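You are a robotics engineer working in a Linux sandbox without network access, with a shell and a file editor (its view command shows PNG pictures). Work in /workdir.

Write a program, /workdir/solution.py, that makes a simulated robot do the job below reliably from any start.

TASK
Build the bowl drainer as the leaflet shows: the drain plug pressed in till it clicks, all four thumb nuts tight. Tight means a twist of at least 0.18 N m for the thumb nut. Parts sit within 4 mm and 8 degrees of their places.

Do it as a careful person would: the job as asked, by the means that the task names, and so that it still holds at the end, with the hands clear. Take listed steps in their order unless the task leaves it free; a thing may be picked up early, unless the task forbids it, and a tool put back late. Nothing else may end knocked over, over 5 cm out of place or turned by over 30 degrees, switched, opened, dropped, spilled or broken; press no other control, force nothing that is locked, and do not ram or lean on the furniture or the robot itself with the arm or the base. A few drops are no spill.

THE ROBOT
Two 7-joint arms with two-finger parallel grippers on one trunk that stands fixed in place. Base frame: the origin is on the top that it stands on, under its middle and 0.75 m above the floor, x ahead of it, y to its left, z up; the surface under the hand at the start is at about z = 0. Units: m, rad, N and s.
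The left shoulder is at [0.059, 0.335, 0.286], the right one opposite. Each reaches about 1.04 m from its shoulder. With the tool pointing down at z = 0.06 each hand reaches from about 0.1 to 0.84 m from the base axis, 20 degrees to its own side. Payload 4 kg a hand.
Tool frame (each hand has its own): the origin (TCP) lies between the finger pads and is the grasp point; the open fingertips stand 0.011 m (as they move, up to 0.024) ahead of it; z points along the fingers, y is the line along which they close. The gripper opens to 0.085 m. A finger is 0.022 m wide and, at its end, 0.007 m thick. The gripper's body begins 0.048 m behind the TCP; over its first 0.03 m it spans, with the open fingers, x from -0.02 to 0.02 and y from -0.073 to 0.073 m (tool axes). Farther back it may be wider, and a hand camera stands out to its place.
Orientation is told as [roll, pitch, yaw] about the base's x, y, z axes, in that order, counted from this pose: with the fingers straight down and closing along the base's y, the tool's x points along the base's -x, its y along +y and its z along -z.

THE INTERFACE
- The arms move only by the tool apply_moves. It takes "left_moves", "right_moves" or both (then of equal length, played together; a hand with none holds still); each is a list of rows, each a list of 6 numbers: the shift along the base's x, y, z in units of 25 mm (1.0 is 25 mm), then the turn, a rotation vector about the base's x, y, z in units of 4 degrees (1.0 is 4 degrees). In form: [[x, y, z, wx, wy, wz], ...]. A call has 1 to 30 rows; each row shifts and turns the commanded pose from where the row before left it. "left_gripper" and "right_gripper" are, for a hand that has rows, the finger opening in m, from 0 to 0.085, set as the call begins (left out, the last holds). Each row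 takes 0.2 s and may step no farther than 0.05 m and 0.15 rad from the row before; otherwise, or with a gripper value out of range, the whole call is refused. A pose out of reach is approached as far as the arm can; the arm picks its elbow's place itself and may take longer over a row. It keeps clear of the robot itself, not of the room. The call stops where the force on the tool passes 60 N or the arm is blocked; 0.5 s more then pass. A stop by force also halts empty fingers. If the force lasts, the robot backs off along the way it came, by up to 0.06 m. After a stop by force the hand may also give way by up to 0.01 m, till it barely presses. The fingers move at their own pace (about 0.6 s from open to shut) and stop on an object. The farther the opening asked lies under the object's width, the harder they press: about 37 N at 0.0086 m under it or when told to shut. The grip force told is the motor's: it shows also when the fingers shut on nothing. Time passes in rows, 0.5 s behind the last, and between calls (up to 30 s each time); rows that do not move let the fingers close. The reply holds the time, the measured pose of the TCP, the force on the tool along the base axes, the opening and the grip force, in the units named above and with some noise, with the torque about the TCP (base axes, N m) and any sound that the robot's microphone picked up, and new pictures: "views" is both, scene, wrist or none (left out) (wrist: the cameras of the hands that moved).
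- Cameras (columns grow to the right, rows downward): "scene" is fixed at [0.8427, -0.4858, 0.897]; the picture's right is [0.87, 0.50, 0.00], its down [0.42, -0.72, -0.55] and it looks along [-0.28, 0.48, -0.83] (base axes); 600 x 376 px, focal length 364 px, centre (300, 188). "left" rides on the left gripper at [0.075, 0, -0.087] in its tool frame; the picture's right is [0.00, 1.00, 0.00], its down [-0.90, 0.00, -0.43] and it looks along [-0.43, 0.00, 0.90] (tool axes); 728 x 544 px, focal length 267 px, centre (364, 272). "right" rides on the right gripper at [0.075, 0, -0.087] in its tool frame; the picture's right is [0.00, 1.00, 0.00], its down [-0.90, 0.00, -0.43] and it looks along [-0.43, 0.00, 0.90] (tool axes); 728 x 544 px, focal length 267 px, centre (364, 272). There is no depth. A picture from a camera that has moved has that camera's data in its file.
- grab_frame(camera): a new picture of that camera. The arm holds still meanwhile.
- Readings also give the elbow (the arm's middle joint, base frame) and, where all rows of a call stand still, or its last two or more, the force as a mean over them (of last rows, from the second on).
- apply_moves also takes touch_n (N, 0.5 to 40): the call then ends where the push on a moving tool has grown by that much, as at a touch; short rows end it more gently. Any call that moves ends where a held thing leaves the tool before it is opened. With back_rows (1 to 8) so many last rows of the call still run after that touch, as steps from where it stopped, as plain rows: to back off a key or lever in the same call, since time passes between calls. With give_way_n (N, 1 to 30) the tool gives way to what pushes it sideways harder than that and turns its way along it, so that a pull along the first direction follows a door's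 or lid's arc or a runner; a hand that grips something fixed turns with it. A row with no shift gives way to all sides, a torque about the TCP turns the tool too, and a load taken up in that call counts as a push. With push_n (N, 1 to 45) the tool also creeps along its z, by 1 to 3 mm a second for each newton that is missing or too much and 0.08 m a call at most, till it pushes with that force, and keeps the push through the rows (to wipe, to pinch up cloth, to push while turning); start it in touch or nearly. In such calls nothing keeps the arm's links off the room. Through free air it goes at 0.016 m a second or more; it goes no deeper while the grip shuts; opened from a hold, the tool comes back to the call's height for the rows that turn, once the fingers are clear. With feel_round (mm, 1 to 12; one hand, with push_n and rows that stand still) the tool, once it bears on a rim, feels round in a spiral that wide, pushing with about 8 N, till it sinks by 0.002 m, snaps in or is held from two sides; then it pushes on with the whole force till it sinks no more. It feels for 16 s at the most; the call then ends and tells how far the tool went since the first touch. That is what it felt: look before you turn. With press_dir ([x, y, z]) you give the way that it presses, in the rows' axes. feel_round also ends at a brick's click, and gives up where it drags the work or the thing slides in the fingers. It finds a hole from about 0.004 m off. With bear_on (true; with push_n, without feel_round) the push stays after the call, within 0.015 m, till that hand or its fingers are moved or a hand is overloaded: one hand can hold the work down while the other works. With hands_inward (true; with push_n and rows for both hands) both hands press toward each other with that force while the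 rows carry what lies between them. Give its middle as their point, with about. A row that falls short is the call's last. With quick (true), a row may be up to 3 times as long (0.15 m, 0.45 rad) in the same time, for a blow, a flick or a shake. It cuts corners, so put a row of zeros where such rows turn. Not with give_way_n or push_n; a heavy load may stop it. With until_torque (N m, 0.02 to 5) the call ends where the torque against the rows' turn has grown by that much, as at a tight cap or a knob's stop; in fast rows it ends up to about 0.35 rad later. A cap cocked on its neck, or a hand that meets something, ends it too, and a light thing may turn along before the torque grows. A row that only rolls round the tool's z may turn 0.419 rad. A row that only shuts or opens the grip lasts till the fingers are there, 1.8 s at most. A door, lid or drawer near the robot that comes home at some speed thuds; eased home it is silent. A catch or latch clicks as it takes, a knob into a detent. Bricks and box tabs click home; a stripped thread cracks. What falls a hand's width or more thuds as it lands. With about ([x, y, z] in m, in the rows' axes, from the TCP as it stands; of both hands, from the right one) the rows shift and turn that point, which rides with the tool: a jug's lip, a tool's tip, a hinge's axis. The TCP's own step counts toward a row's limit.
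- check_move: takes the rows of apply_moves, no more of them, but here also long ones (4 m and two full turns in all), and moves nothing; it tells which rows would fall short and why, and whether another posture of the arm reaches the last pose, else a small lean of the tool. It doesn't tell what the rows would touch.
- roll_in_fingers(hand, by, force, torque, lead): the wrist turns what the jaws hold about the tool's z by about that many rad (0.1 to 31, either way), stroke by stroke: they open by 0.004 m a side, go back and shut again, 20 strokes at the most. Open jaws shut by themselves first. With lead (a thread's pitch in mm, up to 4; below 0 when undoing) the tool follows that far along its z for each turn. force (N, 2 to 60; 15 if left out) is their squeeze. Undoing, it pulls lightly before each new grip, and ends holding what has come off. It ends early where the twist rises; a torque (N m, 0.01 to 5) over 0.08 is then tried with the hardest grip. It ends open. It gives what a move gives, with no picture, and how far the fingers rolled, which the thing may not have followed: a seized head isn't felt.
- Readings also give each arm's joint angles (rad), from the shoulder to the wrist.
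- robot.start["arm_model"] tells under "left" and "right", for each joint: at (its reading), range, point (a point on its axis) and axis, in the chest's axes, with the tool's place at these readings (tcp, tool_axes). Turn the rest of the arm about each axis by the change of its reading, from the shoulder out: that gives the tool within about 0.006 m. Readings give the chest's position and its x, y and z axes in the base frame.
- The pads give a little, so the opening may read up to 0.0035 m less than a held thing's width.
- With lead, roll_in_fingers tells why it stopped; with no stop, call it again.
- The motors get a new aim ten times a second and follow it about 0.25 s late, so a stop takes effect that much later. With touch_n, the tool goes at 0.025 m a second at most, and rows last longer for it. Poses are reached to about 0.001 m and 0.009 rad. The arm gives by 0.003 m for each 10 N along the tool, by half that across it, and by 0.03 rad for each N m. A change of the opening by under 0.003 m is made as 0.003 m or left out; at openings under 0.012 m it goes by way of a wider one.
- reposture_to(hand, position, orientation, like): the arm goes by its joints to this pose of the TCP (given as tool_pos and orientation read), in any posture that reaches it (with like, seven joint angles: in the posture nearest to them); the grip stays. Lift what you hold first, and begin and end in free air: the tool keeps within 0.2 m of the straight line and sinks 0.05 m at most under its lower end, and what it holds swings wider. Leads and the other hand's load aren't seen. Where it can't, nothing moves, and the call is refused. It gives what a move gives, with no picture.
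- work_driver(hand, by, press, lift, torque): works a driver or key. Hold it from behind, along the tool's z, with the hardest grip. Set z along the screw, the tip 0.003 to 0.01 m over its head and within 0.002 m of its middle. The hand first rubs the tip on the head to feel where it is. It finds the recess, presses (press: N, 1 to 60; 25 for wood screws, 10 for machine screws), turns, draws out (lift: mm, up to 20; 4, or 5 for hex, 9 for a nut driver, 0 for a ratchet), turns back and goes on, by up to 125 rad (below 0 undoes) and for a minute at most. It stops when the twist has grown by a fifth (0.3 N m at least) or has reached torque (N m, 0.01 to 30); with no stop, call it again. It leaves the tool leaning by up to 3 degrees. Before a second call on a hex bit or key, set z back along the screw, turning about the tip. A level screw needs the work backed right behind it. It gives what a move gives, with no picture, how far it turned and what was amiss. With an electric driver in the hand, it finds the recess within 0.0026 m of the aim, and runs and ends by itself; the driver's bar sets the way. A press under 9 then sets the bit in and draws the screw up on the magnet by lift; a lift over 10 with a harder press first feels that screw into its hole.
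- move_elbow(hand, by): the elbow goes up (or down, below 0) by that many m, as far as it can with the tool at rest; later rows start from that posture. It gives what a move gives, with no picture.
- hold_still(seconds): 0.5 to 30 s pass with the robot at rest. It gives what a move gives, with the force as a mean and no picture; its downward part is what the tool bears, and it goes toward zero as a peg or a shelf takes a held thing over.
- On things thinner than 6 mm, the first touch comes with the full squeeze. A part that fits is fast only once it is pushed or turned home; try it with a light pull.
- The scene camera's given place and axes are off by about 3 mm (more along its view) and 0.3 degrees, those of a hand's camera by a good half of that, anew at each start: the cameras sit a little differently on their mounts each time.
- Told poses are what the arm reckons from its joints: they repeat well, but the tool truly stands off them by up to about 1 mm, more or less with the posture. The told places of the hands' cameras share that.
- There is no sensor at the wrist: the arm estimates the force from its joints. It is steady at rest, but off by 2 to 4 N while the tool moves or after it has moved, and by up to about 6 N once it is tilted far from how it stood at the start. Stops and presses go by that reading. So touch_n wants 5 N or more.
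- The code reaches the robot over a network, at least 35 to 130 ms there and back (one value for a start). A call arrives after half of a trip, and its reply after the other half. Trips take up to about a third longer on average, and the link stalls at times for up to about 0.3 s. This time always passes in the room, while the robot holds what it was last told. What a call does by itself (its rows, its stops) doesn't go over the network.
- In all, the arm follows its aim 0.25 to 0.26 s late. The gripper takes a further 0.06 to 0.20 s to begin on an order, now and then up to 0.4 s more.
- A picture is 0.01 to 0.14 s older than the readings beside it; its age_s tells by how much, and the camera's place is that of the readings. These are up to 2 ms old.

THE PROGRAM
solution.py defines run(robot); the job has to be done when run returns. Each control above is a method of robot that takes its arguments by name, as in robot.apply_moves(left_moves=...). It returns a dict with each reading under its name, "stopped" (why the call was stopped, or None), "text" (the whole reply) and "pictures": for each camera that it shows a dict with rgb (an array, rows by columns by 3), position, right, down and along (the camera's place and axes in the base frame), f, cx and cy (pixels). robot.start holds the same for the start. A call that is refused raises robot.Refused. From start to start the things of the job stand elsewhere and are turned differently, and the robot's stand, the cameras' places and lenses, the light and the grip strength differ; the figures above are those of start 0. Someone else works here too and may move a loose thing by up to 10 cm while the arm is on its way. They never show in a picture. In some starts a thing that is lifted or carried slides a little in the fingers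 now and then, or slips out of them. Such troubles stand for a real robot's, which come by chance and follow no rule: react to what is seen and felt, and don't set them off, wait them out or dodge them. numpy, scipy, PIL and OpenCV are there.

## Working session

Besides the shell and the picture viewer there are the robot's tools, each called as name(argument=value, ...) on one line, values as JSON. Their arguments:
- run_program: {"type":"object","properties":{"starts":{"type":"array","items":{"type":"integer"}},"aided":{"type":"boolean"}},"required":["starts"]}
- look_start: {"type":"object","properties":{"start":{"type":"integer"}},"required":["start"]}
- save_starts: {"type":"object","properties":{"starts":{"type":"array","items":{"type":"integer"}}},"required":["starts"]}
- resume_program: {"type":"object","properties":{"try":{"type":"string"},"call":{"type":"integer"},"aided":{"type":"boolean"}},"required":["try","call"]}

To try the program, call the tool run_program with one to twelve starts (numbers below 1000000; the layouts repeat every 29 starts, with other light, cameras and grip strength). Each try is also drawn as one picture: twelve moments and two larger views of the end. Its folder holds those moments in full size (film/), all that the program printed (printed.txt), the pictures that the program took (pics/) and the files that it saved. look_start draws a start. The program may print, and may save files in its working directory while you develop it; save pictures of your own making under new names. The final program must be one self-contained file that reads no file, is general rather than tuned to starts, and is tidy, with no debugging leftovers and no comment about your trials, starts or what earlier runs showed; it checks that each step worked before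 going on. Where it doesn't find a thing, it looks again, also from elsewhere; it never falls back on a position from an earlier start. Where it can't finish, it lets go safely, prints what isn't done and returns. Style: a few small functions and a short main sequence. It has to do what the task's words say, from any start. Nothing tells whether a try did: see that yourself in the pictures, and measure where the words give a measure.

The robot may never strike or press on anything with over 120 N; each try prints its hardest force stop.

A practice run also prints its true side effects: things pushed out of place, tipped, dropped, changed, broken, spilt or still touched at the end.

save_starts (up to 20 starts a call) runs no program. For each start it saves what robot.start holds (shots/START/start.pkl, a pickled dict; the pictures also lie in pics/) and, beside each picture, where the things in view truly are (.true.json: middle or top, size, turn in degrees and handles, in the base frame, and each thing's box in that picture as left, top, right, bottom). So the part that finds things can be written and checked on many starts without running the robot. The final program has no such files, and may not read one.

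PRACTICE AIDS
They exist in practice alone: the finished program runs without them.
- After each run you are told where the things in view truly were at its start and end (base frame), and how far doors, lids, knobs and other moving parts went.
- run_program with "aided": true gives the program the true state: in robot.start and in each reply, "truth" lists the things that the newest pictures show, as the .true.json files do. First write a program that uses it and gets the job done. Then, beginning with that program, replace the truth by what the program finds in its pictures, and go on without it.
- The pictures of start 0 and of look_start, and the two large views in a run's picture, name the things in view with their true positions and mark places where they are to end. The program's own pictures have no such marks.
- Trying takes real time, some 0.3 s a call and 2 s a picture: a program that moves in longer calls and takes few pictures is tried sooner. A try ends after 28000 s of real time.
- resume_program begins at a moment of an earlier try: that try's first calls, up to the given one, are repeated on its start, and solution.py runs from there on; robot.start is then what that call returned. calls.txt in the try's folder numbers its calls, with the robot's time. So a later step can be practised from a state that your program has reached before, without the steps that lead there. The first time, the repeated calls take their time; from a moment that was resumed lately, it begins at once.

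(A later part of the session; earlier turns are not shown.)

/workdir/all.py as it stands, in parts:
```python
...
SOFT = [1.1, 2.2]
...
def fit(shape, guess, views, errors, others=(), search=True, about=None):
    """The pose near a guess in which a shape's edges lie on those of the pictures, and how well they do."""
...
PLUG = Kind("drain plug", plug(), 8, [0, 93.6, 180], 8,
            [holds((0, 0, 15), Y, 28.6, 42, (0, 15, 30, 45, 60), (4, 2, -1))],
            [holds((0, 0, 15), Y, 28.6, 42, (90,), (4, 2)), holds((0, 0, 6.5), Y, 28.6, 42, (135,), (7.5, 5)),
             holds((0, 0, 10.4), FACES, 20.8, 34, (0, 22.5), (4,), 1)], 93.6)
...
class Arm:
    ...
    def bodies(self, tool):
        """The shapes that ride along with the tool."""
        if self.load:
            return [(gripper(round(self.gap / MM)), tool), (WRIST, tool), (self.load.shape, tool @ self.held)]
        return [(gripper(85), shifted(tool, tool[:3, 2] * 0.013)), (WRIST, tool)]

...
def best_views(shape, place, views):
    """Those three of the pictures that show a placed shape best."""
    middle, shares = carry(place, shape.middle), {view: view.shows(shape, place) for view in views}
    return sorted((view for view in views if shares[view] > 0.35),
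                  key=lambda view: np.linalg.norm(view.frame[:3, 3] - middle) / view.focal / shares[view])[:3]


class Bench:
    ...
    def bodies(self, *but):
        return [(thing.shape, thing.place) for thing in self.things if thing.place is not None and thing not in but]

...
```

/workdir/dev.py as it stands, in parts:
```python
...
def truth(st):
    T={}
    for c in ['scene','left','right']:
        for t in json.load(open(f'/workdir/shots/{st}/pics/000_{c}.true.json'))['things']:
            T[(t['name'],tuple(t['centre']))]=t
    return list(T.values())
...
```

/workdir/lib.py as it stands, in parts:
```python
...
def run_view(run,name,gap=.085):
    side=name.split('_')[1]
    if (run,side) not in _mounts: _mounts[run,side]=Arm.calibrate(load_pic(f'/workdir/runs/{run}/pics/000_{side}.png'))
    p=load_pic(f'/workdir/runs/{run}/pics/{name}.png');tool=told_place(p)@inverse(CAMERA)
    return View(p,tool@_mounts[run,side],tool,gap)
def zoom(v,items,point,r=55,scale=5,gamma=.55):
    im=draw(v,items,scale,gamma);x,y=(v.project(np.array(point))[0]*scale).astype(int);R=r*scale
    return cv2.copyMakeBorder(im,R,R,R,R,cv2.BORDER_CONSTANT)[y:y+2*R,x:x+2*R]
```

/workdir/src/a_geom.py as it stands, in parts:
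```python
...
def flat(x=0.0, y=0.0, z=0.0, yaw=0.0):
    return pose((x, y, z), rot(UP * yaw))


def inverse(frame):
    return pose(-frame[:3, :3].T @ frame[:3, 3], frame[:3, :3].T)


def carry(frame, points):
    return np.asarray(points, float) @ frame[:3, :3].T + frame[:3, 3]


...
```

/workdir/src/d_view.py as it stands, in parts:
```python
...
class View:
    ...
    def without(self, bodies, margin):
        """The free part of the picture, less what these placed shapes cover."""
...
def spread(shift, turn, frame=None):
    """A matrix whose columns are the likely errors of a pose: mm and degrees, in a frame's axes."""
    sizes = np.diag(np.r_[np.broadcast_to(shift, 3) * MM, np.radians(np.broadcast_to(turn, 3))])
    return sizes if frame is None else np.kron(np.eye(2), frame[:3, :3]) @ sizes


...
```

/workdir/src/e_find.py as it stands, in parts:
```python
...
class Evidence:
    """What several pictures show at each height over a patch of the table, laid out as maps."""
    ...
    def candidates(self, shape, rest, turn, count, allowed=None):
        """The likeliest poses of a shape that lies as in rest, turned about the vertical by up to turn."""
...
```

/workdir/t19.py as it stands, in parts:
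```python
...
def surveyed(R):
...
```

```bash
cd /workdir && cat z_dev.py ed.py t19.py lib.py; cat mock.py
```

```text
# ---------------------------------------------------------------- development hooks
import time, pickle, os, traceback
LIMIT = 3400
REC = {"f": None, "t0": time.time(), "robot": None, "worker": None, "truth": {}}
np.set_printoptions(precision=1, suppress=True, linewidth=200)
def true_err(kind, place):
    c = [t for t in REC["truth"] if t["name"] == kind.name]
    if not c or place is None: return ""
    m = carry(place, kind.shape.middle); t = min(c, key=lambda t: np.linalg.norm(m - t["centre"]))
    return "err %s tilt %.0f/%s" % ((m - t["centre"]) / MM, np.degrees(angle(place[:3, 2], UP)), t["tilt"])
def delta(a, b, frame=np.eye(4)):
    return "d%s r%s" % ((a - b)[:3, 3] @ frame[:3, :3] / MM, np.degrees(rotvec(a[:3, :3] @ b[:3, :3].T) @ frame[:3, :3]))
def log(tag, *a):
    w = REC["worker"]
    if tag in ("relocate", "tray", "inspect"):
        thing, place, q = a
        print("  ", tag, thing.kind.name, "q%.2f" % q, delta(place, thing.place), true_err(thing.kind, place))
    elif tag == "load":
        arm, fits = a
        for place, q in fits:
            print("   load q%.2f" % q, delta(place, arm.tool @ arm.gripped, arm.tool), true_err(arm.load.kind, place))
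    elif tag in ("lowered", "felt", "pressed", "stroke", "short"):
        arm, home = a
        print("  ", tag, delta(arm.tool, home), "F", np.array(REC["r"][arm.side + "_force"]), "M", (np.array(REC["r"].get(arm.side + "_moment", [0] * 3)) * 1000).round(), "gap %.1f j7 %.2f" % (arm.gap / MM, arm.joints[6]))
    else:
        print("  ", tag, *a)
def joints_text(k, r):
    side = k.get("hand") or ("left" if "left_moves" in k else "right")
    w = REC["worker"]
    if getattr(w, "arms", None) is None or "chest axes" not in r: return ""
    arm = w.arms[side == "right"]; tool = pose(r[side + "_tool_pos"], Rotation.from_euler("xyz", r[side + "_orientation"]).as_matrix() @ DOWN)
    up, fore = arm.links(tool); way = unit(up + fore); e = np.array(r[side + "_elbow"]) - arm.shoulder; e -= way * (e @ way); u = up - way * (up @ way)
    return "@ p%s q%s sw%.0f lee%.0f" % (np.round(tool[:3, 3] / MM).astype(int).tolist(), np.round(r[side + "_joint angles"], 2).tolist(), np.degrees(np.arctan2(np.cross(u, e) @ way, u @ e)), min(arm.leeway(tool), 9) / MM)
class Spy:
    def __init__(s, robot):
        s.r = robot; s.start = robot.start; s.Refused = robot.Refused; s.n = 0; s.last = time.time(); s.sim = 0; s.real = 0; s.pics = 0
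        REC["truth"] = robot.start.get("truth", [])
    def __getattr__(s, name):
        def call(**k):
            t = time.time(); think = t - s.last
            if t - REC["t0"] > LIMIT: raise SystemError
            try: r = getattr(s.r, name)(**k)
            except s.Refused as e:
                print("REFUSED", name, {a: b for a, b in k.items() if "moves" not in a}, e); s.last = time.time()
                rows = k.get("left_moves") or k.get("right_moves")
                if not rows or "push_n" in k or np.abs(np.array(rows)[:, 3:]).max() < 2.2: raise
                print("rows", np.round(rows[:4], 4).tolist())
                r = s.r.apply_moves(quick=True, **k)
            REC["r"] = r; s.n += 1; s.last = time.time(); s.real += s.last - t; s.pics += len(r.get("pictures", {}))
            if r.get("pictures") and "truth" in r: REC["truth"] = r["truth"]
            known = ("time_s", "left_", "right_", "chest")
            extra = " | ".join(l for l in r["text"].split("\n") if l.strip() and not l.startswith(known) and ".png" not in l and "joints allow" not in l and not l.startswith("stopped in row"))
            print("#%d t%.1f [%.1f+%.1fs] %s" % (s.n, r.get("time_s", 0), think, s.last - t, name[:5]),
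                  {a: (len(b) if "moves" in a else round(b, 4) if isinstance(b, float) else b) for a, b in k.items() if a not in ("like", "orientation", "position", "press_dir")}, (r.get("stopped") or "").split("; the commanded")[0], extra[:600], joints_text(k, r))
            return r
        return call
_init = Worker.__init__
def _new_init(self, robot):
    REC["worker"] = self; _init(self, robot)
Worker.__init__ = _new_init
_survey = Worker.survey
def _new_survey(self):
    _survey(self)
    print("   leaflet", (inverse(self.bench.mat) @ self.bench.leaflet)[:2, 3] / MM, np.degrees(heading(inverse(self.bench.mat) @ self.bench.leaflet)).round(1))
    print("   mat", self.bench.mat[:3, 3] / MM, np.degrees(heading(self.bench.mat)).round(1))
    for t in self.bench.things:
        print("   found", t.kind.name, None if t.place is None else t.middle / MM, "" if t.place is None else true_err(t.kind, t.place))
    return True
Worker.survey = _new_survey
_fit_next = Worker.fit_next
def _new_fit_next(self, kind, seats):
    print("=====", kind.name, "real %.0f" % (time.time() - REC["t0"]), "call", self.robot.n)
    try: return _fit_next(self, kind, seats)
    except (Trouble, Stuck, self.robot.Refused): raise
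    except SystemError: raise
    except Exception:
        print(traceback.format_exc())
        if getattr(self.robot.r, "mock", 0): raise
        raise Trouble("DEV: error")
Worker.fit_next = _new_fit_next
_run = run
def run(robot):
    REC["t0"] = time.time(); spy = Spy(robot)
    try: _run(spy)
    except SystemError: print('DEV: out of time')
    finally: print("END real %.0f in calls %.0f calls %d pics %d" % (time.time() - REC["t0"], spy.real, spy.n, spy.pics))
def sub(path, old, new, count=1):
    s = open(path).read()
    assert s.count(old) >= 1, (path, old)
    open(path, 'w').write(s.replace(old, new, count))
def cut(path, a, b, new):
    s = open(path).read(); i = s.index(a); j = s.index(b, i) if b else len(s)
    open(path, 'w').write(s[:i] + new + s[j:])
W='src/j_work.py'; H='src/h_world.py'; K='src/f_kinds.py'; A='src/g_arm.py'; P='src/i_plan.py'; Z='z_dev.py'; M='mock.py'; V='src/d_view.py'; F='src/e_find.py'; C='src/c_parts.py'
from lib import *
import lib,time
np.set_printoptions(precision=1,suppress=True,linewidth=200)
def survey_views(R):
    names=sorted(f.split('/')[-1][:-4] for f in glob.glob('runs/%s/pics/*t.png'%R))[2:10]
    p=load_pic(f'runs/{R}/pics/000_scene.png')
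    return [View(p,told_place(p))]+[run_view(R,n) for n in ('000_left','000_right')],[run_view(R,n) for n in names]
def surveyed(R):
    fn='v/%s.bench'%R
    far,near=survey_views(R);b=Bench()
    if os.path.exists(fn):
        b.mat,b.leaflet,places=pickle.load(open(fn,'rb'))
        for t,p in zip(b.things,places): t.place=p
    else:
        b.find_mat(far);b.mat=fit(MAT_SHAPE,b.mat,near,spread((3,3,0),(0,0,.4)))[0];b.find_leaflet(far+near)
        for least,kind in itertools.product((.63,.5),[k for k in KIT if k is not PLUG]): b.find(kind,far+near,b.mat,(1.1,.56),least)
        pickle.dump((b.mat,b.leaflet,[t.place for t in b.things]),open(fn,'wb'))
    return b,far,near
if __name__=='__main__':
  for R,close in [a.split(':') for a in sys.argv[1:]]:
    st=int(R.split('start')[1]);P=[t['centre'] for t in truth(st) if t['name']=='drain plug'][0]
    lib.log=lambda *a: a[1]=='thumb nut' and print(*a)
    b,far,near=surveyed(R);print(R,P,'missing',[t.kind.name for t in b.things if t.place is None]);lib.log=lambda *a:print('   ',a[2])
    for soft in ((.1,1),(1.1,2.2),(1.1,3),(1.6,3.5)):
        lib.SOFT[:]=soft;print('  soft',soft)
        for v in far+near: v.__dict__.pop('softened',None)
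        b.find(PLUG,far+near,b.mat,(1.1,.56),.99)
        if close: b.find_near(PLUG,[run_view(R,close)],np.array([*P[:2],0]),.99)
import os,sys
os.environ['OMP_NUM_THREADS']='1';os.environ['OPENBLAS_NUM_THREADS']='1'
import glob
exec(compile(''.join(open(f).read() for f in sorted(glob.glob('/workdir/src/[a-z]_*.py'))),'/workdir/all.py','exec'))
open('/workdir/all.py','w').write(''.join(open(f).read() for f in sorted(glob.glob('/workdir/src/[a-z]_*.py'))))
cv2.setNumThreads(1)
from dev import *
from mont import mont
def draw(v,items,scale=2,gamma=1):
    im=cv2.resize((255*(v.image[:,:,::-1].clip(0,255)/255)**gamma).astype('u1'),None,fx=scale,fy=scale,interpolation=cv2.INTER_CUBIC)
    for sh,T in items:
        e=v.edges(sh,T,[(m,U) for m,U in items if U is not T],3000)
        for p in e.pixels: cv2.circle(im,tuple(((p+.5)*scale*8-4).astype(int)),5,(0,0,255),-1,shift=3)
    return im
def start_views(st):
    S=start(st);V=[View(S['pictures']['scene'],told_place(S['pictures']['scene']))]
    M=finger_marks();M.middle=CAMERA[:3,3]
    for side in('left','right'):
        p=S['pictures'][side];tool=pose(S[side+'_tool_pos'],told_place(p)[:3,:3]@CAMERA[:3,:3].T)
        P,q=fit(M,np.eye(4),[View(p,CAMERA)],spread(2.5,.15))
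        V.append(View(p,tool@inverse(P)@CAMERA,tool,S[side+'_finger_gap']))
    return V
def log(*a): print(*a)
_mounts={}
def run_view(run,name,gap=.085):
    side=name.split('_')[1]
    if (run,side) not in _mounts: _mounts[run,side]=Arm.calibrate(load_pic(f'/workdir/runs/{run}/pics/000_{side}.png'))
    p=load_pic(f'/workdir/runs/{run}/pics/{name}.png');tool=told_place(p)@inverse(CAMERA)
    return View(p,tool@_mounts[run,side],tool,gap)
def zoom(v,items,point,r=55,scale=5,gamma=.55):
    im=draw(v,items,scale,gamma);x,y=(v.project(np.array(point))[0]*scale).astype(int);R=r*scale
    return cv2.copyMakeBorder(im,R,R,R,R,cv2.BORDER_CONSTANT)[y:y+2*R,x:x+2*R]
from lib import *
import lib,copy,time
exec(compile(open('/workdir/z_dev.py').read(),'/workdir/z_dev.py','exec'),lib.__dict__)
KINDS={k.name:k for k in KIT}
def S(): return Shape()
def look_solids(kind):
    sol=[(p,c,col) for p,c,col in kind.shape.solids]
    x=S()
    def hole(d,z0,z1,a=0,b=0): x.solid(ring(d,z0-.05,a,b)+ring(d,z1+.05,a,b),HOLE)
    if kind is TRAY:
        for s in SOCKETS: x.solid(block(13.2,13.2,29,30.05,*s),HOLE)
        hole(20,17,18,*DRAIN)
    if kind is SHELF:
        for a in(105,-105):
            for b in(64,-64): hole(7,0,11.3,a,b)
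    if kind is RAIL:
        for b in(64,-64): hole(7.4,0,12.9,0,b)
    if kind is NUT:
        hole(6.4,0,16);sol=sol[1:]
        for k in range(8): x.solid([tuple(carry(flat(yaw=k*np.pi/4),(a,b,z))) for a,b in((0,0),(10.55,-4.37),(12.6,-.85),(12.6,.85),(10.55,4.37)) for z in(3.8,16)],TEAL)
    if kind is HOLDER:
        sol=[];x.solid(block(51,51,0,3),TEAL)
        for s in(-1,1): x.solid(block(51.6,2.9,0,69.5,0,s*24.35),TEAL).solid(block(2.9,51.6,0,69.5,s*24.35),TEAL)
    return sol+x.solids
SHEET=[(a,b,8) for a,b,_ in S().solid(block(420,300,-3,0,0,155),0).solids]+[S().solid(block(w,h,0,.2,a,b),0).solids[0][:2]+(7,) for a,b,w,h in DRAWINGS]
LOOK={k:look_solids(k) for k in KIT}
COL={LIGHT:(190,190,188),TEAL:(20,125,125),DARK:(38,38,42),HOLE:(25,25,28),STEEL:(150,150,160),9:(58,58,66),7:(130,135,140),8:(195,205,225)}
def render(frame,pic,bodies,rng):
    H,W=pic['rgb'].shape[:2];f=pic['f'];c=np.array([pic['cx'],pic['cy']])-.5
    zb=np.full((H,W),9,'f4');im=np.full((H,W,3),110,'f4');back=inverse(frame);sun=unit(np.array([.3,.5,.8]))
    for solids,T in bodies:
        M=back@T
        for planes,corners,col in solids:
            P=carry(M,corners)
            if P[:,2].max()<.01: continue
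            if P[:,2].min()<.01: u0,v0,u1,v1=0,0,W,H
            else:
                q=P[:,:2]/P[:,2:]*f+c;u0,v0=np.maximum(np.floor(q.min(0)).astype(int),0);u1,v1=np.minimum(np.ceil(q.max(0)).astype(int)+1,(W,H))
            if u1<=u0 or v1<=v0: continue
            n=(planes[:,:3]@M[:3,:3].T).astype('f4');d=(planes[:,3]-n@M[:3,3]).astype('f4')
            x=((np.arange(u0,u1)-c[0])/f).astype('f4')[None];y=((np.arange(v0,v1)-c[1])/f).astype('f4')[:,None]
            near=np.zeros((v1-v0,u1-u0),'f4');far=near+9;idx=np.zeros(near.shape,'u1')
            for k in range(len(n)):
                r=n[k,0]*x+(n[k,1]*y+n[k,2]);t=-d[k]/np.where(r==0,1e-9,r)
                m=(r<0)&(t>near);near[m]=t[m];idx[m]=k;far=np.where(r>0,np.minimum(far,t),far)
            hit=(near<far)&(near>0.005)&(near<zb[v0:v1,u0:u1]);zb[v0:v1,u0:u1][hit]=near[hit]
            nw=planes[:,:3]@T[:3,:3].T;sh=.62+.25*nw@sun+.15*nw[:,2]
            im[v0:v1,u0:u1][hit]=(sh[:,None]*np.array(COL[col]))[idx[hit]]
    return np.clip(cv2.GaussianBlur(im,(0,0),.7)+rng.normal(size=(H,W,1))*1.5,0,255).astype('u1')
def true_bench(st,rng):
    B=Bench();tr=truth(st);t=[t for t in tr if t['name']=='drip tray'][0]
    B.mat=flat(*t['centre'][:2],0,np.radians(t['yaw']))@flat(0,-.06)
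    B.leaflet=pickle.load(open('/workdir/leaflets.pkl','rb'))[st%29]
    for t in tr:
        k=KINDS[t['name']];th=B.missing(k)[0];yaw=np.radians(t['yaw'])
        rest=k.rests[0] if t['tilt']<25 else min(k.rests,key=lambda r:abs(np.degrees(np.arccos(r[2,2]))-t['tilt']))
        if k is LEG: yaw+=np.pi
        if k is PLUG: yaw+=np.pi/2*(1 if st%2 else -1)
        if k is NUT and 25<t['tilt']<60:
            x,y,_=carry(inverse(B.mat),t['centre']);yaw=heading(B.mat)+(np.pi/2*np.sign(y) if abs(abs(y)-.16)<abs(abs(x)-.44) else np.pi*(x<0))
            rest=pose(rotation=rot(Y*np.radians(t['tilt'])));rest=shifted(rest,-carry(rest,k.shape.middle))@flat(yaw=rng.uniform(0,1))
        T=B.grounded(k.shape,flat(*t['centre'][:2],0,yaw)@rest)
        th.place=B.settled(k.shape,T) if 3<t['tilt']<25 else T
    for k in KIT:
        for th in B.missing(k):
            while 1:
                T=B.mat@flat(rng.uniform(.1,.42),rng.uniform(-.14,.1),0,rng.uniform(0,6))@k.rests[0]
                if B.clearance([(k.shape,T)])>.012: th.place=T;break
    return B
class Refused(Exception): pass
class Mock:
    mock=1;Refused=Refused
    def __init__(s,st,trouble=''):
        s.rng=np.random.default_rng(st);s.B=true_bench(st,s.rng);s.S=start(st);s.t=0;s.hits=[];s.trouble=trouble;s.done=set()
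        class R: start=s.S
        s.A={d:Arm(R,d) for d in('left','right')}
        for a in s.A.values(): a.gap=a.ask=OPEN;a.q=a.joints[6];a.mount=CAMERA;a.ledge=carry(s.B.leaflet,LEAFLET_TOP);a.fine=a.posture(a.tool)[2]
        s.start=s.reply(['left','right','scene']);s.start['arm_model']=s.S['arm_model']
    def place(s,th):
        for a in s.A.values():
            if a.load is th: return a.tool@a.held
        return th.place
    def reply(s,cams=(),stopped=None,text=''):
        r=dict(stopped=stopped,text=text,time_s=s.t,pictures={});r['chest position']=s.S['chest position']
        for d,a in s.A.items():
            r[d+'_tool_pos']=a.tool[:3,3].round(4).tolist();r[d+'_orientation']=Rotation.from_matrix(a.tool[:3,:3]@DOWN).as_euler('xyz').round(3).tolist()
            r[d+'_force']=[0,0,0];r[d+'_finger_gap']=a.gap;r[d+'_joint angles']=[0]*6+[a.q];r[d+'_elbow']=a.shoulder+a.links(a.tool)[0]
        for d in cams:
            p=dict(s.S['pictures'][d]);F=told_place(p) if d=='scene' else s.A[d].tool@CAMERA
            bodies=[(LOOK[t.kind],s.place(t)) for t in s.B.things]+[([(a,b,9) for a,b,_ in MAT_SHAPE.solids],s.B.mat),
                ([(a,b,8) for a,b,_ in S().solid(block(1600,1000,-30,0,0,295),0).solids],s.B.mat),(SHEET,s.B.leaflet@pose(rotation=rot(X*np.pi/3)))]
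            bodies+=[(gripper(round(a.gap/MM)).solids,a.tool) for a in s.A.values()]
            p.update(rgb=render(F,p,bodies,s.rng),position=F[:3,3],right=F[:3,0],down=F[:3,1],along=F[:3,2]);r['pictures'][d]=p
            if os.environ.get('PICS'): cv2.imwrite('v/m%03d.png'%getattr(s,'np',0),p['rgb'][:,:,::-1]);s.np=getattr(s,'np',0)+1
        r['truth']=[dict(name=t.kind.name,centre=carry(s.place(t),t.shape.middle),tilt=round(np.degrees(angle(s.place(t)[:3,2],UP)))) for t in s.B.things]
        return r
    def column(s,th,T):
        for kind,seats in LEAFLET_STEPS:
            for seat in seats if kind is th.kind else []:
                for tw in kind.twins:
                    G=s.B.tray.place@seat@tw;d=(T-G)[:3,3]
                    if np.hypot(*d[:2])<1.6*MM and (twist(T,G)<.06 or kind in(NUT,PLUG) and T[2,2]>.995): return G,seat@tw
        return None,None
    def blocked(s,a,tool):
        hand=[(gripper(round(a.gap/MM)),tool),(WRIST,tool)]
        if s.B.headroom(hand)<-.5*MM and min(carry(tool,hand[0][0].corners)[:,2]-s.B.floor(carry(tool,hand[0][0].corners)))<-.5*MM: return 'hand-ground'
        if a.leeway(tool)<.07: return 'upper arm'
        if min(distance(sh,T,LEAFLET,s.B.leaflet) for sh,T in hand)<-.008: return 'leaflet'
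        for th in s.B.things:
            if th.place is not None:
                for sh,T in hand:
                    if np.linalg.norm(carry(T,sh.middle)-th.middle)<sh.radius+th.shape.radius and distance(sh,T,th.shape,th.place)<-1.5*MM: return 'hand-'+th.kind.name
        if a.load:
            T=tool@a.held;G,_=s.column(a.load,T)
            if G is not None: return 'seat' if T[2,3]<G[2,3]+(5*MM if a.load.kind is NUT else 0) else None
            if s.B.grounded(a.load.shape,T)[2,3]>T[2,3]+.5*MM: return 'load-ground'
            if s.B.clearance([(a.load.shape,T)])<-.5*MM: return 'load-thing'
    def grip(s,a,ask):
        a.ask=ask
        if a.load:
            if ask>a.gap:
                th=a.load;T=a.tool@a.held;a.load=None;G,seat=s.column(th,T);a.gap=ask
                if G is not None and T[2,3]-G[2,3]<th.kind.entry: th.place,th.seat=G,seat
                else:
                    th.place=s.B.settled(th.shape,T,s.B.bodies(th))
                    if T[2,3]-th.place[2,3]>4*MM: s.hits.append('dropped %s %.0f'%(th.kind.name,(T[2,3]-th.place[2,3])/MM))
            return
        if ask<a.gap:
            for th in s.B.things[1:]:
                if th.place is None: continue
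                P=carry(inverse(a.tool)@th.place,np.vstack([th.shape.points,th.shape.corners]));tip=finger_tip(ask+9*MM)
                P=P[(np.abs(P[:,0])<.011)&(P[:,2]<tip)&(P[:,2]>tip-.037)&(np.abs(P[:,1])<a.gap/2+.002)]
                if len(P) and np.ptp(P[:,1])>ask:
                    a.load=th;a.held=shifted(inverse(a.tool)@th.place,-Y*(P[:,1].max()+P[:,1].min())/2);a.gap=np.ptp(P[:,1])-.2*MM;th.place=th.seat=None;return
        a.gap=ask
    def disturb(s,a,speed):
        if 'move' in s.trouble and not a.load and speed>.01:
            for th in s.B.things:
                if th.kind not in s.done and th.seat is None and th.place is not None and np.linalg.norm(th.middle-a.tool[:3,3])<.12 and s.rng.random()<.3:
                    for _ in range(20):
                        T=shifted(th.place,rot(UP*s.rng.uniform(0,7))@X*s.rng.uniform(.03,.1))
                        if th.kind is not TRAY: T=s.B.settled(th.shape,T)
                        if s.B.clearance([(th.shape,T)],[th])>.004 and s.B.on_table(T[:3,3]):
                            print('** moved',th.kind.name,(T-th.place)[:3,3]/MM);s.B.move_tray(T) if th.kind is TRAY else setattr(th,'place',T);s.done.add(th.kind);break
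        if a.load and speed>.012 and a.load not in s.done and s.rng.random()<.03:
            th=a.load
            if 'drop' in s.trouble and s.rng.random()<.5:
                s.done.add(th)
                for k in range(100):
                    T=s.B.grounded(th.shape,flat(*(a.tool[:2,3]+s.rng.normal(size=2)*(.02+.002*k)),0,s.rng.uniform(0,7))@th.kind.rests[s.rng.integers(len(th.kind.rests))])
                    T=s.B.settled(th.shape,T)
                    if s.B.clearance([(th.shape,T)])>.002 and s.B.on_table(T[:3,3]): break
                print('** dropped',th.kind.name,T[:3,3]/MM,T[2,2]);th.place=T;a.load=None;a.gap=a.ask;return 'the held thing left the tool'
            if 'slide' in s.trouble:
                s.done.add(th);a.held=shifted(turned(a.held,Y*s.rng.normal()*.08,np.array([0,0,.018])),a.tool[2,:3]*[1,0,1]*-.003);print('** slid',th.kind.name)
    def apply_moves(s,left_moves=None,right_moves=None,left_gripper=None,right_gripper=None,views=None,touch_n=None,push_n=None,press_dir=None,feel_round=None,**k):
        d='left' if left_moves else 'right';a=s.A[d];rows=np.array(left_moves or right_moves);g=left_gripper if d=='left' else right_gripper
        if not 1<=len(rows)<=30 or np.linalg.norm(rows[:,:3],axis=1).max()*.025>.05 or (np.linalg.norm(rows[:,3:],axis=1)*np.radians(4)>np.where((np.abs(rows[:,:3]).max(1)<1e-6)&(np.linalg.norm(np.cross(rows[:,3:],a.tool[:3,2]),axis=1)<1.5),.419,.15)).any(): raise Refused('row too long')
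        if g is not None: s.grip(a,g);s.t+=.5
        stopped=None;text='';s.t+=.6
        if push_n:
            rows=np.tile([0,0,-.04,0,0,0],(60,1));s.t-=10;touch_n=1
        for row in rows:
            goal=pose(a.tool[:3,3]+row[:3]*.025,rot(np.radians(row[3:]*4))@a.tool[:3,:3]);step=apart(goal,a.tool)
            s.t+=max(.2,step/.025 if touch_n else 0)
            dist,bend,roll=a.posture(goal);q=a.fine+(roll-a.fine+np.pi)%(2*np.pi)-np.pi
            if dist>.732 or bend>2.03 or abs(q)>3.5: text='row fell short %.2f %.2f %.2f'%(dist,bend,q);s.hits.append(text);break
            for tool in between(a.tool,goal,MM if touch_n and goal[2,3]<a.tool[2,3] and s.blocked(a,goal) else .02) if step>1e-5 or twist(goal,a.tool)>1e-4 else []:
                why=s.blocked(a,tool)
                if why and not(tool[2,3]>a.tool[2,3]+.5*apart(tool,a.tool) and s.blocked(a,a.tool)):
                    if not(why=='seat' and a.load.kind is NUT) and not (why=='hand-drain plug' and a.gap<.001) and (why not in('seat','load-ground') or not touch_n): s.hits.append(why+('(touch)' if touch_n else ''));print('** HIT',why)
                    if touch_n: stopped='touch';break
                a.tool=tool
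            a.fine=q;a.q=float(np.clip(q,-3.05,3.05))
            stopped=stopped or s.disturb(a,step)
            if stopped: break
        if push_n: stopped=None;text='heard: snap' if push_n>30 and (not a.load or s.rng.random()<.5) else ''
        return s.reply([d] if views else [],stopped,text)
    def reposture_to(s,hand,position,orientation,like):
        a=s.A[hand];a.tool=pose(position,Rotation.from_euler('xyz',orientation).as_matrix()@DOWN);a.q=a.fine=a.posture(a.tool)[2];s.t+=4;return s.reply()
    def roll_in_fingers(s,hand,by,**k):
        a=s.A[hand];s.t+=150;a.tool=shifted(a.tool,-UP*5*MM)
        return s.reply(stopped='the twist at the wrist rose to the torque asked for')
    def hold_still(s,seconds): s.t+=seconds;return s.reply()
if __name__=='__main__':
    for st in map(int,sys.argv[1:]):
        m=Mock(st,os.environ.get('T',''));t=time.time();lib.run(m)
        print('RESULT',st,'sim %.0f real %.0f'%(m.t,time.time()-t),'unseated',[t.kind.name for t in m.B.things[1:] if t.seat is None],'hits',collections.Counter(m.hits),flush=True)
```

```bash
cd /workdir && head -c 1500 v/t19a.txt; grep -n "plug" runs/008_start14/printed.txt | head -30 | cut -c1-300; ls runs/008_start14/pics | head -80 | tr '\n' ' '; history | tail -3
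```

```text
find thumb nut [(0.74, [557, 54, 15], 0), (0.67, [388, 273, 15], 0), (0.78, [326, 237, 14], 0), (0.67, [388, 273, 15], 0), (0.66, [388, 273, 15], 0), (0.67, [388, 273, 15], 0), (0.44, [655, 37, 12], 60), (0.42, [657, 41, 11], 159), (0.75, [655, 39, 11], 35)]
008_start14 [0.387, 0.187, 0.017] missing ['drain plug']
  soft (0.1, 1)
    []
    [(0.47, [389, 187, 16], 0)]
  soft (1.1, 2.2)
    [(0.35, [754, -462, 21], 93)]
    [(0.48, [389, 187, 16], 0), (0.35, [449, 219, 20], 88), (0.48, [389, 187, 16], 0), (0.34, [449, 219, 20], 88), (0.31, [387, 121, 20], 94), (0.31, [392, 126, 16], 0)]
  soft (1.1, 3)
    [(0.31, [807, -154, 20], 94), (0.33, [535, -28, 36], 94), (0.34, [597, -87, 21], 58), (0.34, [625, -111, 20], 94), (0.33, [609, -97, 24], 0)]
    [(0.52, [389, 187, 16], 0), (0.33, [405, 202, 20], 94), (0.52, [389, 187, 16], 0), (0.35, [387, 121, 20], 94), (0.35, [392, 126, 16], 0), (0.35, [454, 213, 20], 86)]
  soft (1.6, 3.5)
    [(0.3, [537, -30, 35], 94), (0.3, [597, -87, 20], 59), (0.35, [754, -462, 21], 94)]
    [(0.45, [390, 187, 16], 0), (0.32, [459, 208, 20], 93), (0.46, [390, 187, 16], 0)]
find thumb nut [(0.77, [494, 208, 14], 0), (0.84, [653, 439, 14], 0), (0.7, [491, 456, 12], 90), (0.81, [548, 344, 14], 0), (0.7, [491, 456, 12], 90), (0.7, [491, 456, 12], 90), (0.7, [491, 456, 12], 90)]
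007_start6 [0.709, 0.157, 0.014] missing ['drain plug']
  soft (0.1, 1)
    [(0.59, [709, 157, 14], 94), (0.33, [496, -387, 19], 97), (0.35, [493, -296, 20], 94), (0.59, [709, 131:   find drain plug []
32:   find drain plug []
52:   found drain plug None 
121:===== drain plug real 439 call 59
124:   find drain plug [(0.32, [183, 79, 20], 94), (0.35, [176, 86, 20], 94)]
127:   find drain plug [(0.55, [389, 187, 16], 0)]
128:   plan drain plug 0.01 right 
131:   relocate drain plug q0.48 d[-0.9 -0.8  0. ] r[ 0.1 -0.  -3. ] err [ 0.1 -0.4 -0.6] tilt 0/0
132:   find drain plug [(0.47, [388, 187, 16], 0)]
149:   inspect drain plug q0.85 d[ 0.2  0.2 -0.7] r[ 1.7 -1.4  0.1] err [ 0.9 -0.5 -1. ] tilt 2/0
150:Fitted: 1 x drain plug.
000_left.json 000_left.png 000_right.json 000_right.png 000_scene.json 000_scene.png 011_right.json 011_right.png 013_right.json 013_right.png 016_right.json 016_right.png 019_right.json 019_right.png 021_right.json 021_right.png 024_right.json 024_right.png 026_right.json 026_right.png 029_right.json 029_right.png 033_right.json 033_right.png 039_right.json 039_right.png 044_right.json 044_right.png 046_right.json 046_right.png 048_right.json 048_right.png 055_right.json 055_right.png 060_right.json 060_right.png 061_right.json 061_right.png 064_right.json 064_right.png 070_right.json 070_right.png 074_right.json 074_right.png 076_right.json 076_right.png 078_right.json 078_right.png 081_right.json 081_right.png 084_right.json 084_right.png 090_right.json 090_right.png 095_right.json 095_right.png 096_right.json 096_right.png 098_right.json 098_right.png 104_right.json 104_right.png 105_right.json 105_right.png 111_right.json 111_right.png 112_right.json 112_right.png 115_right.json 115_right.png 121_right.json 121_right.png 126_right.json 126_right.png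 127_right.json 127_right.png 130_right.json 130_right.png 136_right.json 136_right.png 
```

```bash
cd /workdir && cat > t20.py <<'E'
from t19 import *
R='008_start14'
b,far,near=surveyed(R)
P=np.array([.388,.187,.016])
T=flat(.3885,.187,0)@PLUG.rests[0]
ims=[]
for v in [run_view(R,n) for n in ('060_right','061_right','064_right')]+best_views(PLUG.shape,T,near):
    pl,q=fit(PLUG.shape,T,[v],spread((2,2,.3),(.3,.3,5)))
    print(round(q,2),np.linalg.norm(v.frame[:3,3]-P))
    ims.append(zoom(v,[],P,r=45,scale=4,gamma=.4))
cv2.imwrite('v/a.png',np.vstack([np.hstack(ims[:3]),np.hstack(ims[3:6])]))
E
python3 t20.py; sed -n 121,133p runs/008_start14/printed.txt | cut -c1-200
```

```text
0.0 0.4165077011816487
0.0 0.44498620680513595
0.0 0.24037599453288724
0.64 0.2727539399083627
0.54 0.2972757779443826
0.75 0.4046370639358065
===== drain plug real 439 call 59
#60 t151.6 [0.4+5.5s] apply {'right_moves': 15, 'right_gripper': 0.085}   @ p[186, 56, 125] q[0.98, 0.5, -0.37, 1.9, 0.24, 0.79, -0.43] sw11 lee189
#61 t152.8 [0.0+3.4s] apply {'right_moves': 3, 'views': 'wrist'}   @ p[186, 56, 116] q[1.0, 0.52, -0.36, 1.92, 0.26, 0.76, -0.46] sw11 lee188
   find drain plug [(0.32, [183, 79, 20], 94), (0.35, [176, 86, 20], 94)]
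#62 t158.7 [4.9+7.4s] apply {'right_moves': 6, 'right_gripper': 0.085}   @ p[279, 148, 116] q[0.94, 0.73, -0.34, 1.48, 0.27, 0.98, -0.3] sw14 lee177
#63 t159.9 [0.0+4.0s] apply {'right_moves': 3, 'views': 'wrist'}   @ p[278, 147, 116] q[0.94, 0.72, -0.34, 1.5, 0.27, 0.96, -0.3] sw14 lee177
   find drain plug [(0.55, [389, 187, 16], 0)]
   plan drain plug 0.01 right 
#64 t168.5 [7.8+9.5s] apply {'right_moves': 5, 'right_gripper': 0.085}   @ p[389, 188, 109] q[0.86, 0.92, -0.32, 1.1, 0.27, 1.17, -0.13] sw16 lee157
#65 t170.1 [0.0+15.4s] apply {'right_moves': 5, 'views': 'wrist'}   @ p[388, 187, 54] q[0.86, 0.99, -0.3, 1.15, 0.28, 1.04, -0.14] sw16 lee152
   relocate drain plug q0.48 d[-0.9 -0.8  0. ] r[ 0.1 -0.  -3. ] err [ 0.1 -0.4 -0.6] tilt 0/0
   find drain plug [(0.47, [388, 187, 16], 0)]
#66 t175.4 [4.4+6.7s] apply {'right_moves': 1, 'right_gripper': 0.042}   @ p[388, 187, 54] q[0.87, 0.98, -0.28, 1.15, 0.28, 1.04, -0.19] sw15 lee152Traceback (most recent call last):
  File "/workdir/t20.py", line 11, in <module>
    cv2.imwrite('v/a.png',np.vstack([np.hstack(ims[:3]),np.hstack(ims[3:6])]))
                                     ~~~~~~~~~^^^^^^^^^
    return _nx.concatenate(arrs, 1, dtype=dtype, casting=casting)
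           ~~~~~~~~~~~~~~~^^^^^^^^^^^^^^^^^^^^^^^^^^^^^^^^^^^^^^^
ValueError: all the input array dimensions except for the concatenation axis must match exactly, but along dimension 0, the array at index 0 has size 360 and the array at index 1 has size 0
```

View /workdir/v/a.png

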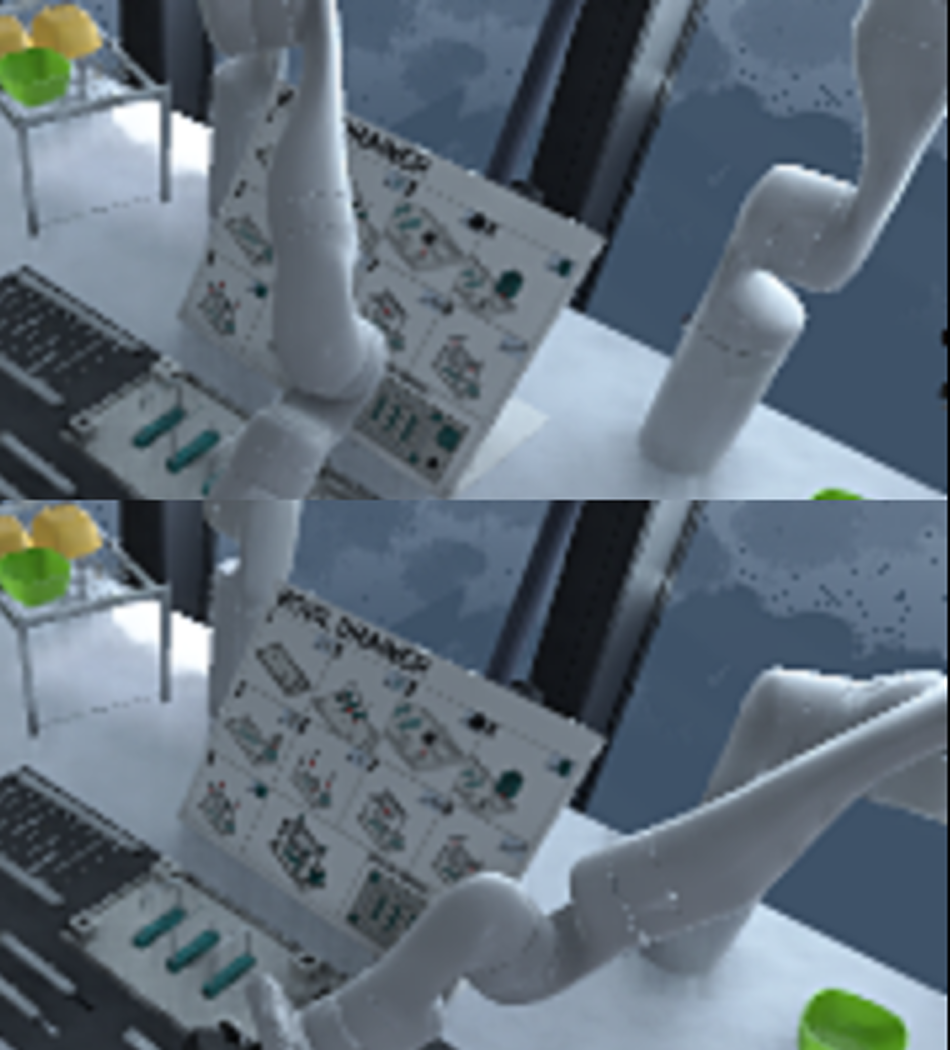

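```bash
cd /workdir && cat > t20.py <<'E'
from t19 import *
R='008_start14'
b,far,near=surveyed(R)
P=np.array([.388,.187,.016])
T=flat(.3885,.187,0)@PLUG.rests[0]
ims=[]
for v in [run_view(R,n) for n in ('070_right','074_right','076_right')]+best_views(PLUG.shape,T,near):
    pl,q=fit(PLUG.shape,T,[v],spread((2,2,.3),(.3,.3,5)))
    print(round(q,2),np.linalg.norm(v.frame[:3,3]-P))
    z=zoom(v,[],P,r=45,scale=4,gamma=.4)
    ims.append(z if z.shape[:2]==(360,360) else np.zeros((360,360,3),'u1'))
cv2.imwrite('v/a.png',np.vstack([np.hstack(ims[:3]),np.hstack(ims[3:6])]))
E
python3 t20.py
```

```text
0.0 0.4740080345550689
0.0 0.46698151304698354
0.0 0.4921139982543087
0.64 0.2727539399083627
0.54 0.2972757779443826
0.75 0.4046370639358065
```

View /workdir/v/a.png

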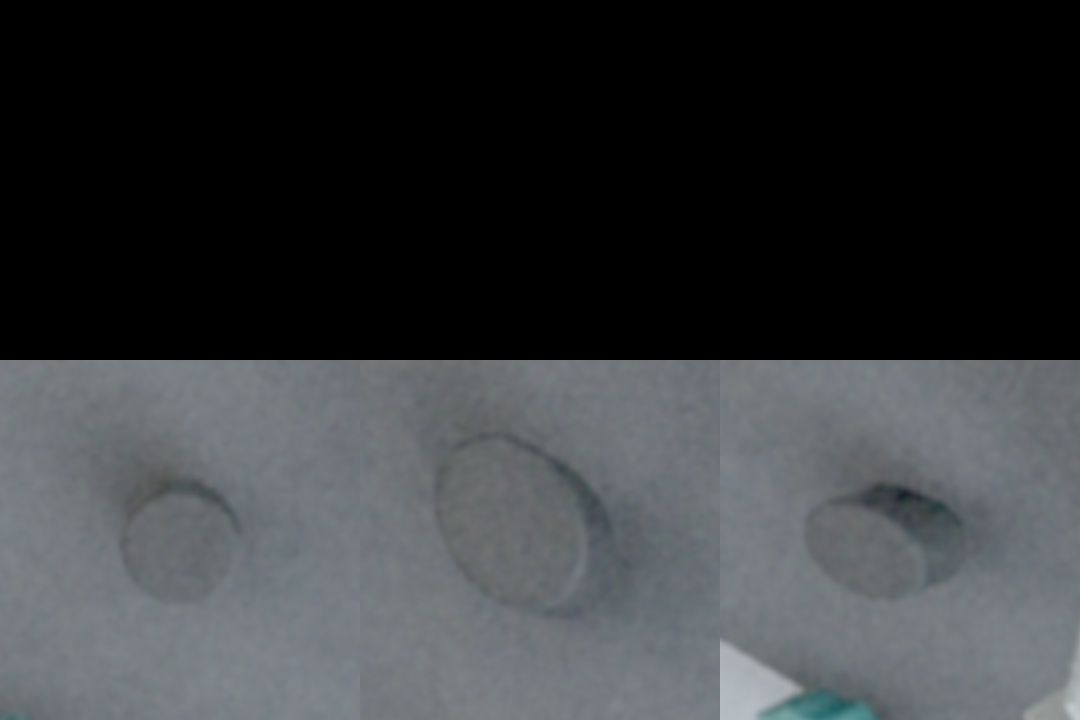

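```bash
cd /workdir && cat > t21.py <<'E'
from t19 import *
import e_dummy
E
cat > t21.py <<'E'
from t19 import *
lib.log=lambda *a:None
for R in sys.argv[1:]:
    st=int(R.split('start')[1]);P=np.array([t['centre'] for t in truth(st) if t['name']=='drain plug'][0])
    b,far,near=surveyed(R)
    for soft in ((1.1,2.2),(1.1,3),(1.1,4.5),(.7,3),(.7,4.5)):
        lib.SOFT[:]=soft
        for v in far+near: v.__dict__.pop('softened',None)
        ev=Evidence([v.softened for v in far+near],b.bodies(),b.mat,(1.1,.56));out=[]
        for rest in PLUG.rests:
            turn = 2 * np.pi / (PLUG.repeats if abs(rest[2, 2]) > 0.999 else 1)
            c=ev.candidates(PLUG.shape,rest,turn,200,b.on_table)
            k=[i for i,(s,g) in enumerate(c) if np.linalg.norm((carry(g,PLUG.shape.middle)-P)[:2])<.008]
            out.append((k[:1],k and round(c[k[0]][0],2),round(c[0][0],2),(carry(inverse(b.mat)@c[0][1],PLUG.shape.middle)[:2]*1000).round().tolist()))
        print(R,soft,out,flush=True)
E
python3 t21.py 008_start14 2>&1 | sed 's/np.float64//g' & python3 t21.py 007_start6 008_start7 | sed 's/np.float64//g'; wait
```

```text
008_start14 (1.1, 2.2) [([42], (0.38), (0.5), [24.0, -38.0]), ([], [], (0.59), [-166.0, -136.0]), ([85], (0.31), (0.49), [-150.0, -142.0])]
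008_start14 (1.1, 3) [([37], (0.41), (0.52), [-2.0, -40.0]), ([], [], (0.61), [-166.0, -136.0]), ([74], (0.34), (0.5), [-150.0, -142.0])]
008_start14 (1.1, 4.5) [([28], (0.44), (0.54), [-2.0, -40.0]), ([190], (0.33), (0.64), [-138.0, -136.0]), ([67], (0.37), (0.52), [-360.0, -74.0])]
008_start14 (0.7, 3) [([38], (0.42), (0.51), [-176.0, -140.0]), ([], [], (0.61), [-138.0, -136.0]), ([87], (0.34), (0.5), [-150.0, -142.0])]
008_start14 (0.7, 4.5) [([28], (0.44), (0.53), [32.0, -36.0]), ([185], (0.34), (0.63), [-138.0, -136.0]), ([75], (0.37), (0.52), [-174.0, -142.0])]
007_start6 (1.1, 2.2) [([0], (0.48), (0.48), [152.0, -182.0]), ([40], (0.48), (0.56), [-134.0, -130.0]), ([0], (0.57), (0.57), [156.0, -188.0])]
007_start6 (1.1, 3) [([0], (0.49), (0.49), [152.0, -182.0]), ([48], (0.49), (0.58), [-134.0, -130.0]), ([0], (0.58), (0.58), [156.0, -188.0])]
007_start6 (1.1, 4.5) [([0], (0.5), (0.5), [152.0, -182.0]), ([49], (0.5), (0.6), [-134.0, -130.0]), ([0], (0.59), (0.59), [156.0, -188.0])]
007_start6 (0.7, 3) [([1], (0.49), (0.49), [-258.0, 112.0]), ([52], (0.48), (0.56), [-302.0, 114.0]), ([0], (0.58), (0.58), [156.0, -188.0])]
007_start6 (0.7, 4.5) [([1], (0.5), (0.5), [-258.0, 112.0]), ([56], (0.49), (0.57), [-302.0, 114.0]), ([0], (0.59), (0.59), [156.0, -188.0])]
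008_start7 (1.1, 2.2) [([0], (0.65), (0.65), [280.0, -152.0]), ([23], (0.51), (0.57), [-338.0, 28.0]), ([0], (0.59), (0.59), [282.0, -156.0])]
008_start7 (1.1, 3) [([0], (0.67), (0.67), [280.0, -152.0]), ([30], (0.52), (0.59), [-394.0, 150.0]), ([0], (0.61), (0.61), [282.0, -156.0])]
008_start7 (1.1, 4.5) [([0], (0.68), (0.68), [280.0, -152.0]), ([32], (0.53), (0.6), [-394.0, 150.0]), ([0], (0.63), (0.63), [282.0, -156.0])]
008_start7 (0.7, 3) [([0], (0.69), (0.69), [280.0, -152.0]), ([26], (0.52), (0.59), [-394.0, 150.0]), ([0], (0.6), (0.6), [282.0, -156.0])]
008_start7 (0.7, 4.5) [([0], (0.7), (0.7), [280.0, -152.0]), ([24], (0.54), (0.6), [-394.0, 150.0]), ([0], (0.62), (0.62), [282.0, -156.0])]
```

```bash
cd /workdir && cat > t21.py <<'E'
from t19 import *
lib.log=lambda *a:None
old=lib.template
def nt(shape,rest,count=48):
    p,w,t,c=old(shape,rest,count)
    return p,w,t[:0],c[:0]
for R in sys.argv[1:]:
    st=int(R.split('start')[1]);P=np.array([t['centre'] for t in truth(st) if t['name']=='drain plug'][0])
    b,far,near=surveyed(R)
    for soft,margin,tp in (((1.1,3),1,nt),((1.1,3),3,old),((1.1,3),3,nt),((.7,3),3,nt)):
        lib.SOFT[:]=soft;lib.template=tp
        for v in far+near: v.__dict__.pop('softened',None)
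        ev=Evidence([v.softened for v in far+near],b.bodies(),b.mat,(1.1,.56));out=[]
        ev.views=[(v,v.without(b.bodies(),margin)) for v,_ in ev.views]
        for rest in PLUG.rests:
            turn = 2 * np.pi / (PLUG.repeats if abs(rest[2, 2]) > 0.999 else 1)
            c=ev.candidates(PLUG.shape,rest,turn,200,b.on_table)
            k=[i for i,(s,g) in enumerate(c) if np.linalg.norm((carry(g,PLUG.shape.middle)-P)[:2])<.008]
            out.append((k[:1],k and round(c[k[0]][0],2),round(c[0][0],2),(carry(inverse(b.mat)@c[0][1],PLUG.shape.middle)[:2]*1000).round().tolist()))
        print(R,soft,margin,tp is nt,out,flush=True)
E
python3 t21.py 008_start14 007_start4 2>&1 | sed 's/np.float64//g' & python3 t21.py 007_start6 008_start7 | sed 's/np.float64//g'; wait; ls runs
```

```text
007_start6 (1.1, 3) 1 True [([4], (0.4), (0.44), [338.0, -24.0]), ([153], (0.39), (0.52), [-350.0, 90.0]), ([0], (0.48), (0.48), [156.0, -190.0])]
007_start6 (1.1, 3) 3 False [([0], (0.49), (0.49), [152.0, -182.0]), ([8], (0.49), (0.52), [-146.0, -136.0]), ([0], (0.58), (0.58), [156.0, -188.0])]
007_start6 (1.1, 3) 3 True [([1], (0.4), (0.41), [-474.0, 208.0]), ([62], (0.39), (0.48), [-10.0, -16.0]), ([0], (0.48), (0.48), [156.0, -190.0])]
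007_start6 (0.7, 3) 3 True [([2], (0.39), (0.4), [-476.0, 206.0]), ([74], (0.38), (0.49), [-408.0, 152.0]), ([0], (0.46), (0.46), [156.0, -190.0])]
008_start7 (1.1, 3) 1 True [([0], (0.64), (0.64), [280.0, -152.0]), ([148], (0.4), (0.57), [-410.0, 126.0]), ([0], (0.47), (0.47), [284.0, -156.0])]
008_start7 (1.1, 3) 3 False [([0], (0.67), (0.67), [280.0, -152.0]), ([2], (0.52), (0.54), [-378.0, 152.0]), ([0], (0.61), (0.61), [282.0, -156.0])]
008_start7 (1.1, 3) 3 True [([0], (0.64), (0.64), [280.0, -152.0]), ([64], (0.4), (0.49), [-344.0, -132.0]), ([0], (0.47), (0.47), [284.0, -156.0])]
008_start7 (0.7, 3) 3 True [([0], (0.66), (0.66), [280.0, -152.0]), ([87], (0.39), (0.5), [-8.0, -16.0]), ([0], (0.46), (0.46), [284.0, -156.0])]
008_start14 (1.1, 3) 1 True [([0], (0.48), (0.48), [358.0, -82.0]), ([], [], (0.53), [-130.0, -146.0]), ([0], (0.38), (0.38), [364.0, -84.0])]
008_start14 (1.1, 3) 3 False [([15], (0.41), (0.48), [-2.0, -40.0]), ([], [], (0.58), [-180.0, -138.0]), ([43], (0.34), (0.48), [-174.0, -142.0])]
008_start14 (1.1, 3) 3 True [([0], (0.48), (0.48), [358.0, -82.0]), ([154], (0.33), (0.54), [-130.0, -146.0]), ([0], (0.38), (0.38), [364.0, -84.0])]
008_start14 (0.7, 3) 3 True [([0], (0.48), (0.48), [358.0, -84.0]), ([133], (0.34), (0.54), [-390.0, -146.0]), ([1], (0.38), (0.39), [128.0, 88.0])]
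007_start4 (1.1, 3) 1 True [([0], (0.5), (0.5), [308.0, -154.0]), ([177], (0.38), (0.51), [-362.0, 104.0]), ([0], (0.44), (0.44), [314.0, -158.0])]
007_start4 (1.1, 3) 3 False [([0], (0.56), (0.56), [308.0, -154.0]), ([17], (0.49), (0.58), [-158.0, -142.0]), ([0], (0.56), (0.56), [312.0, -156.0])]
007_start4 (1.1, 3) 3 True [([0], (0.5), (0.5), [308.0, -154.0]), ([79], (0.38), (0.5), [-148.0, -152.0]), ([0], (0.44), (0.44), [314.0, -158.0])]
007_start4 (0.7, 3) 3 True [([0], (0.5), (0.5), [308.0, -154.0]), ([104], (0.37), (0.5), [-154.0, -152.0]), ([0], (0.43), (0.43), [314.0, -158.0])]
003_start1
004_start1
005_start0
006_start0
006_start17
007_start4
007_start6
008_start14
008_start7
```

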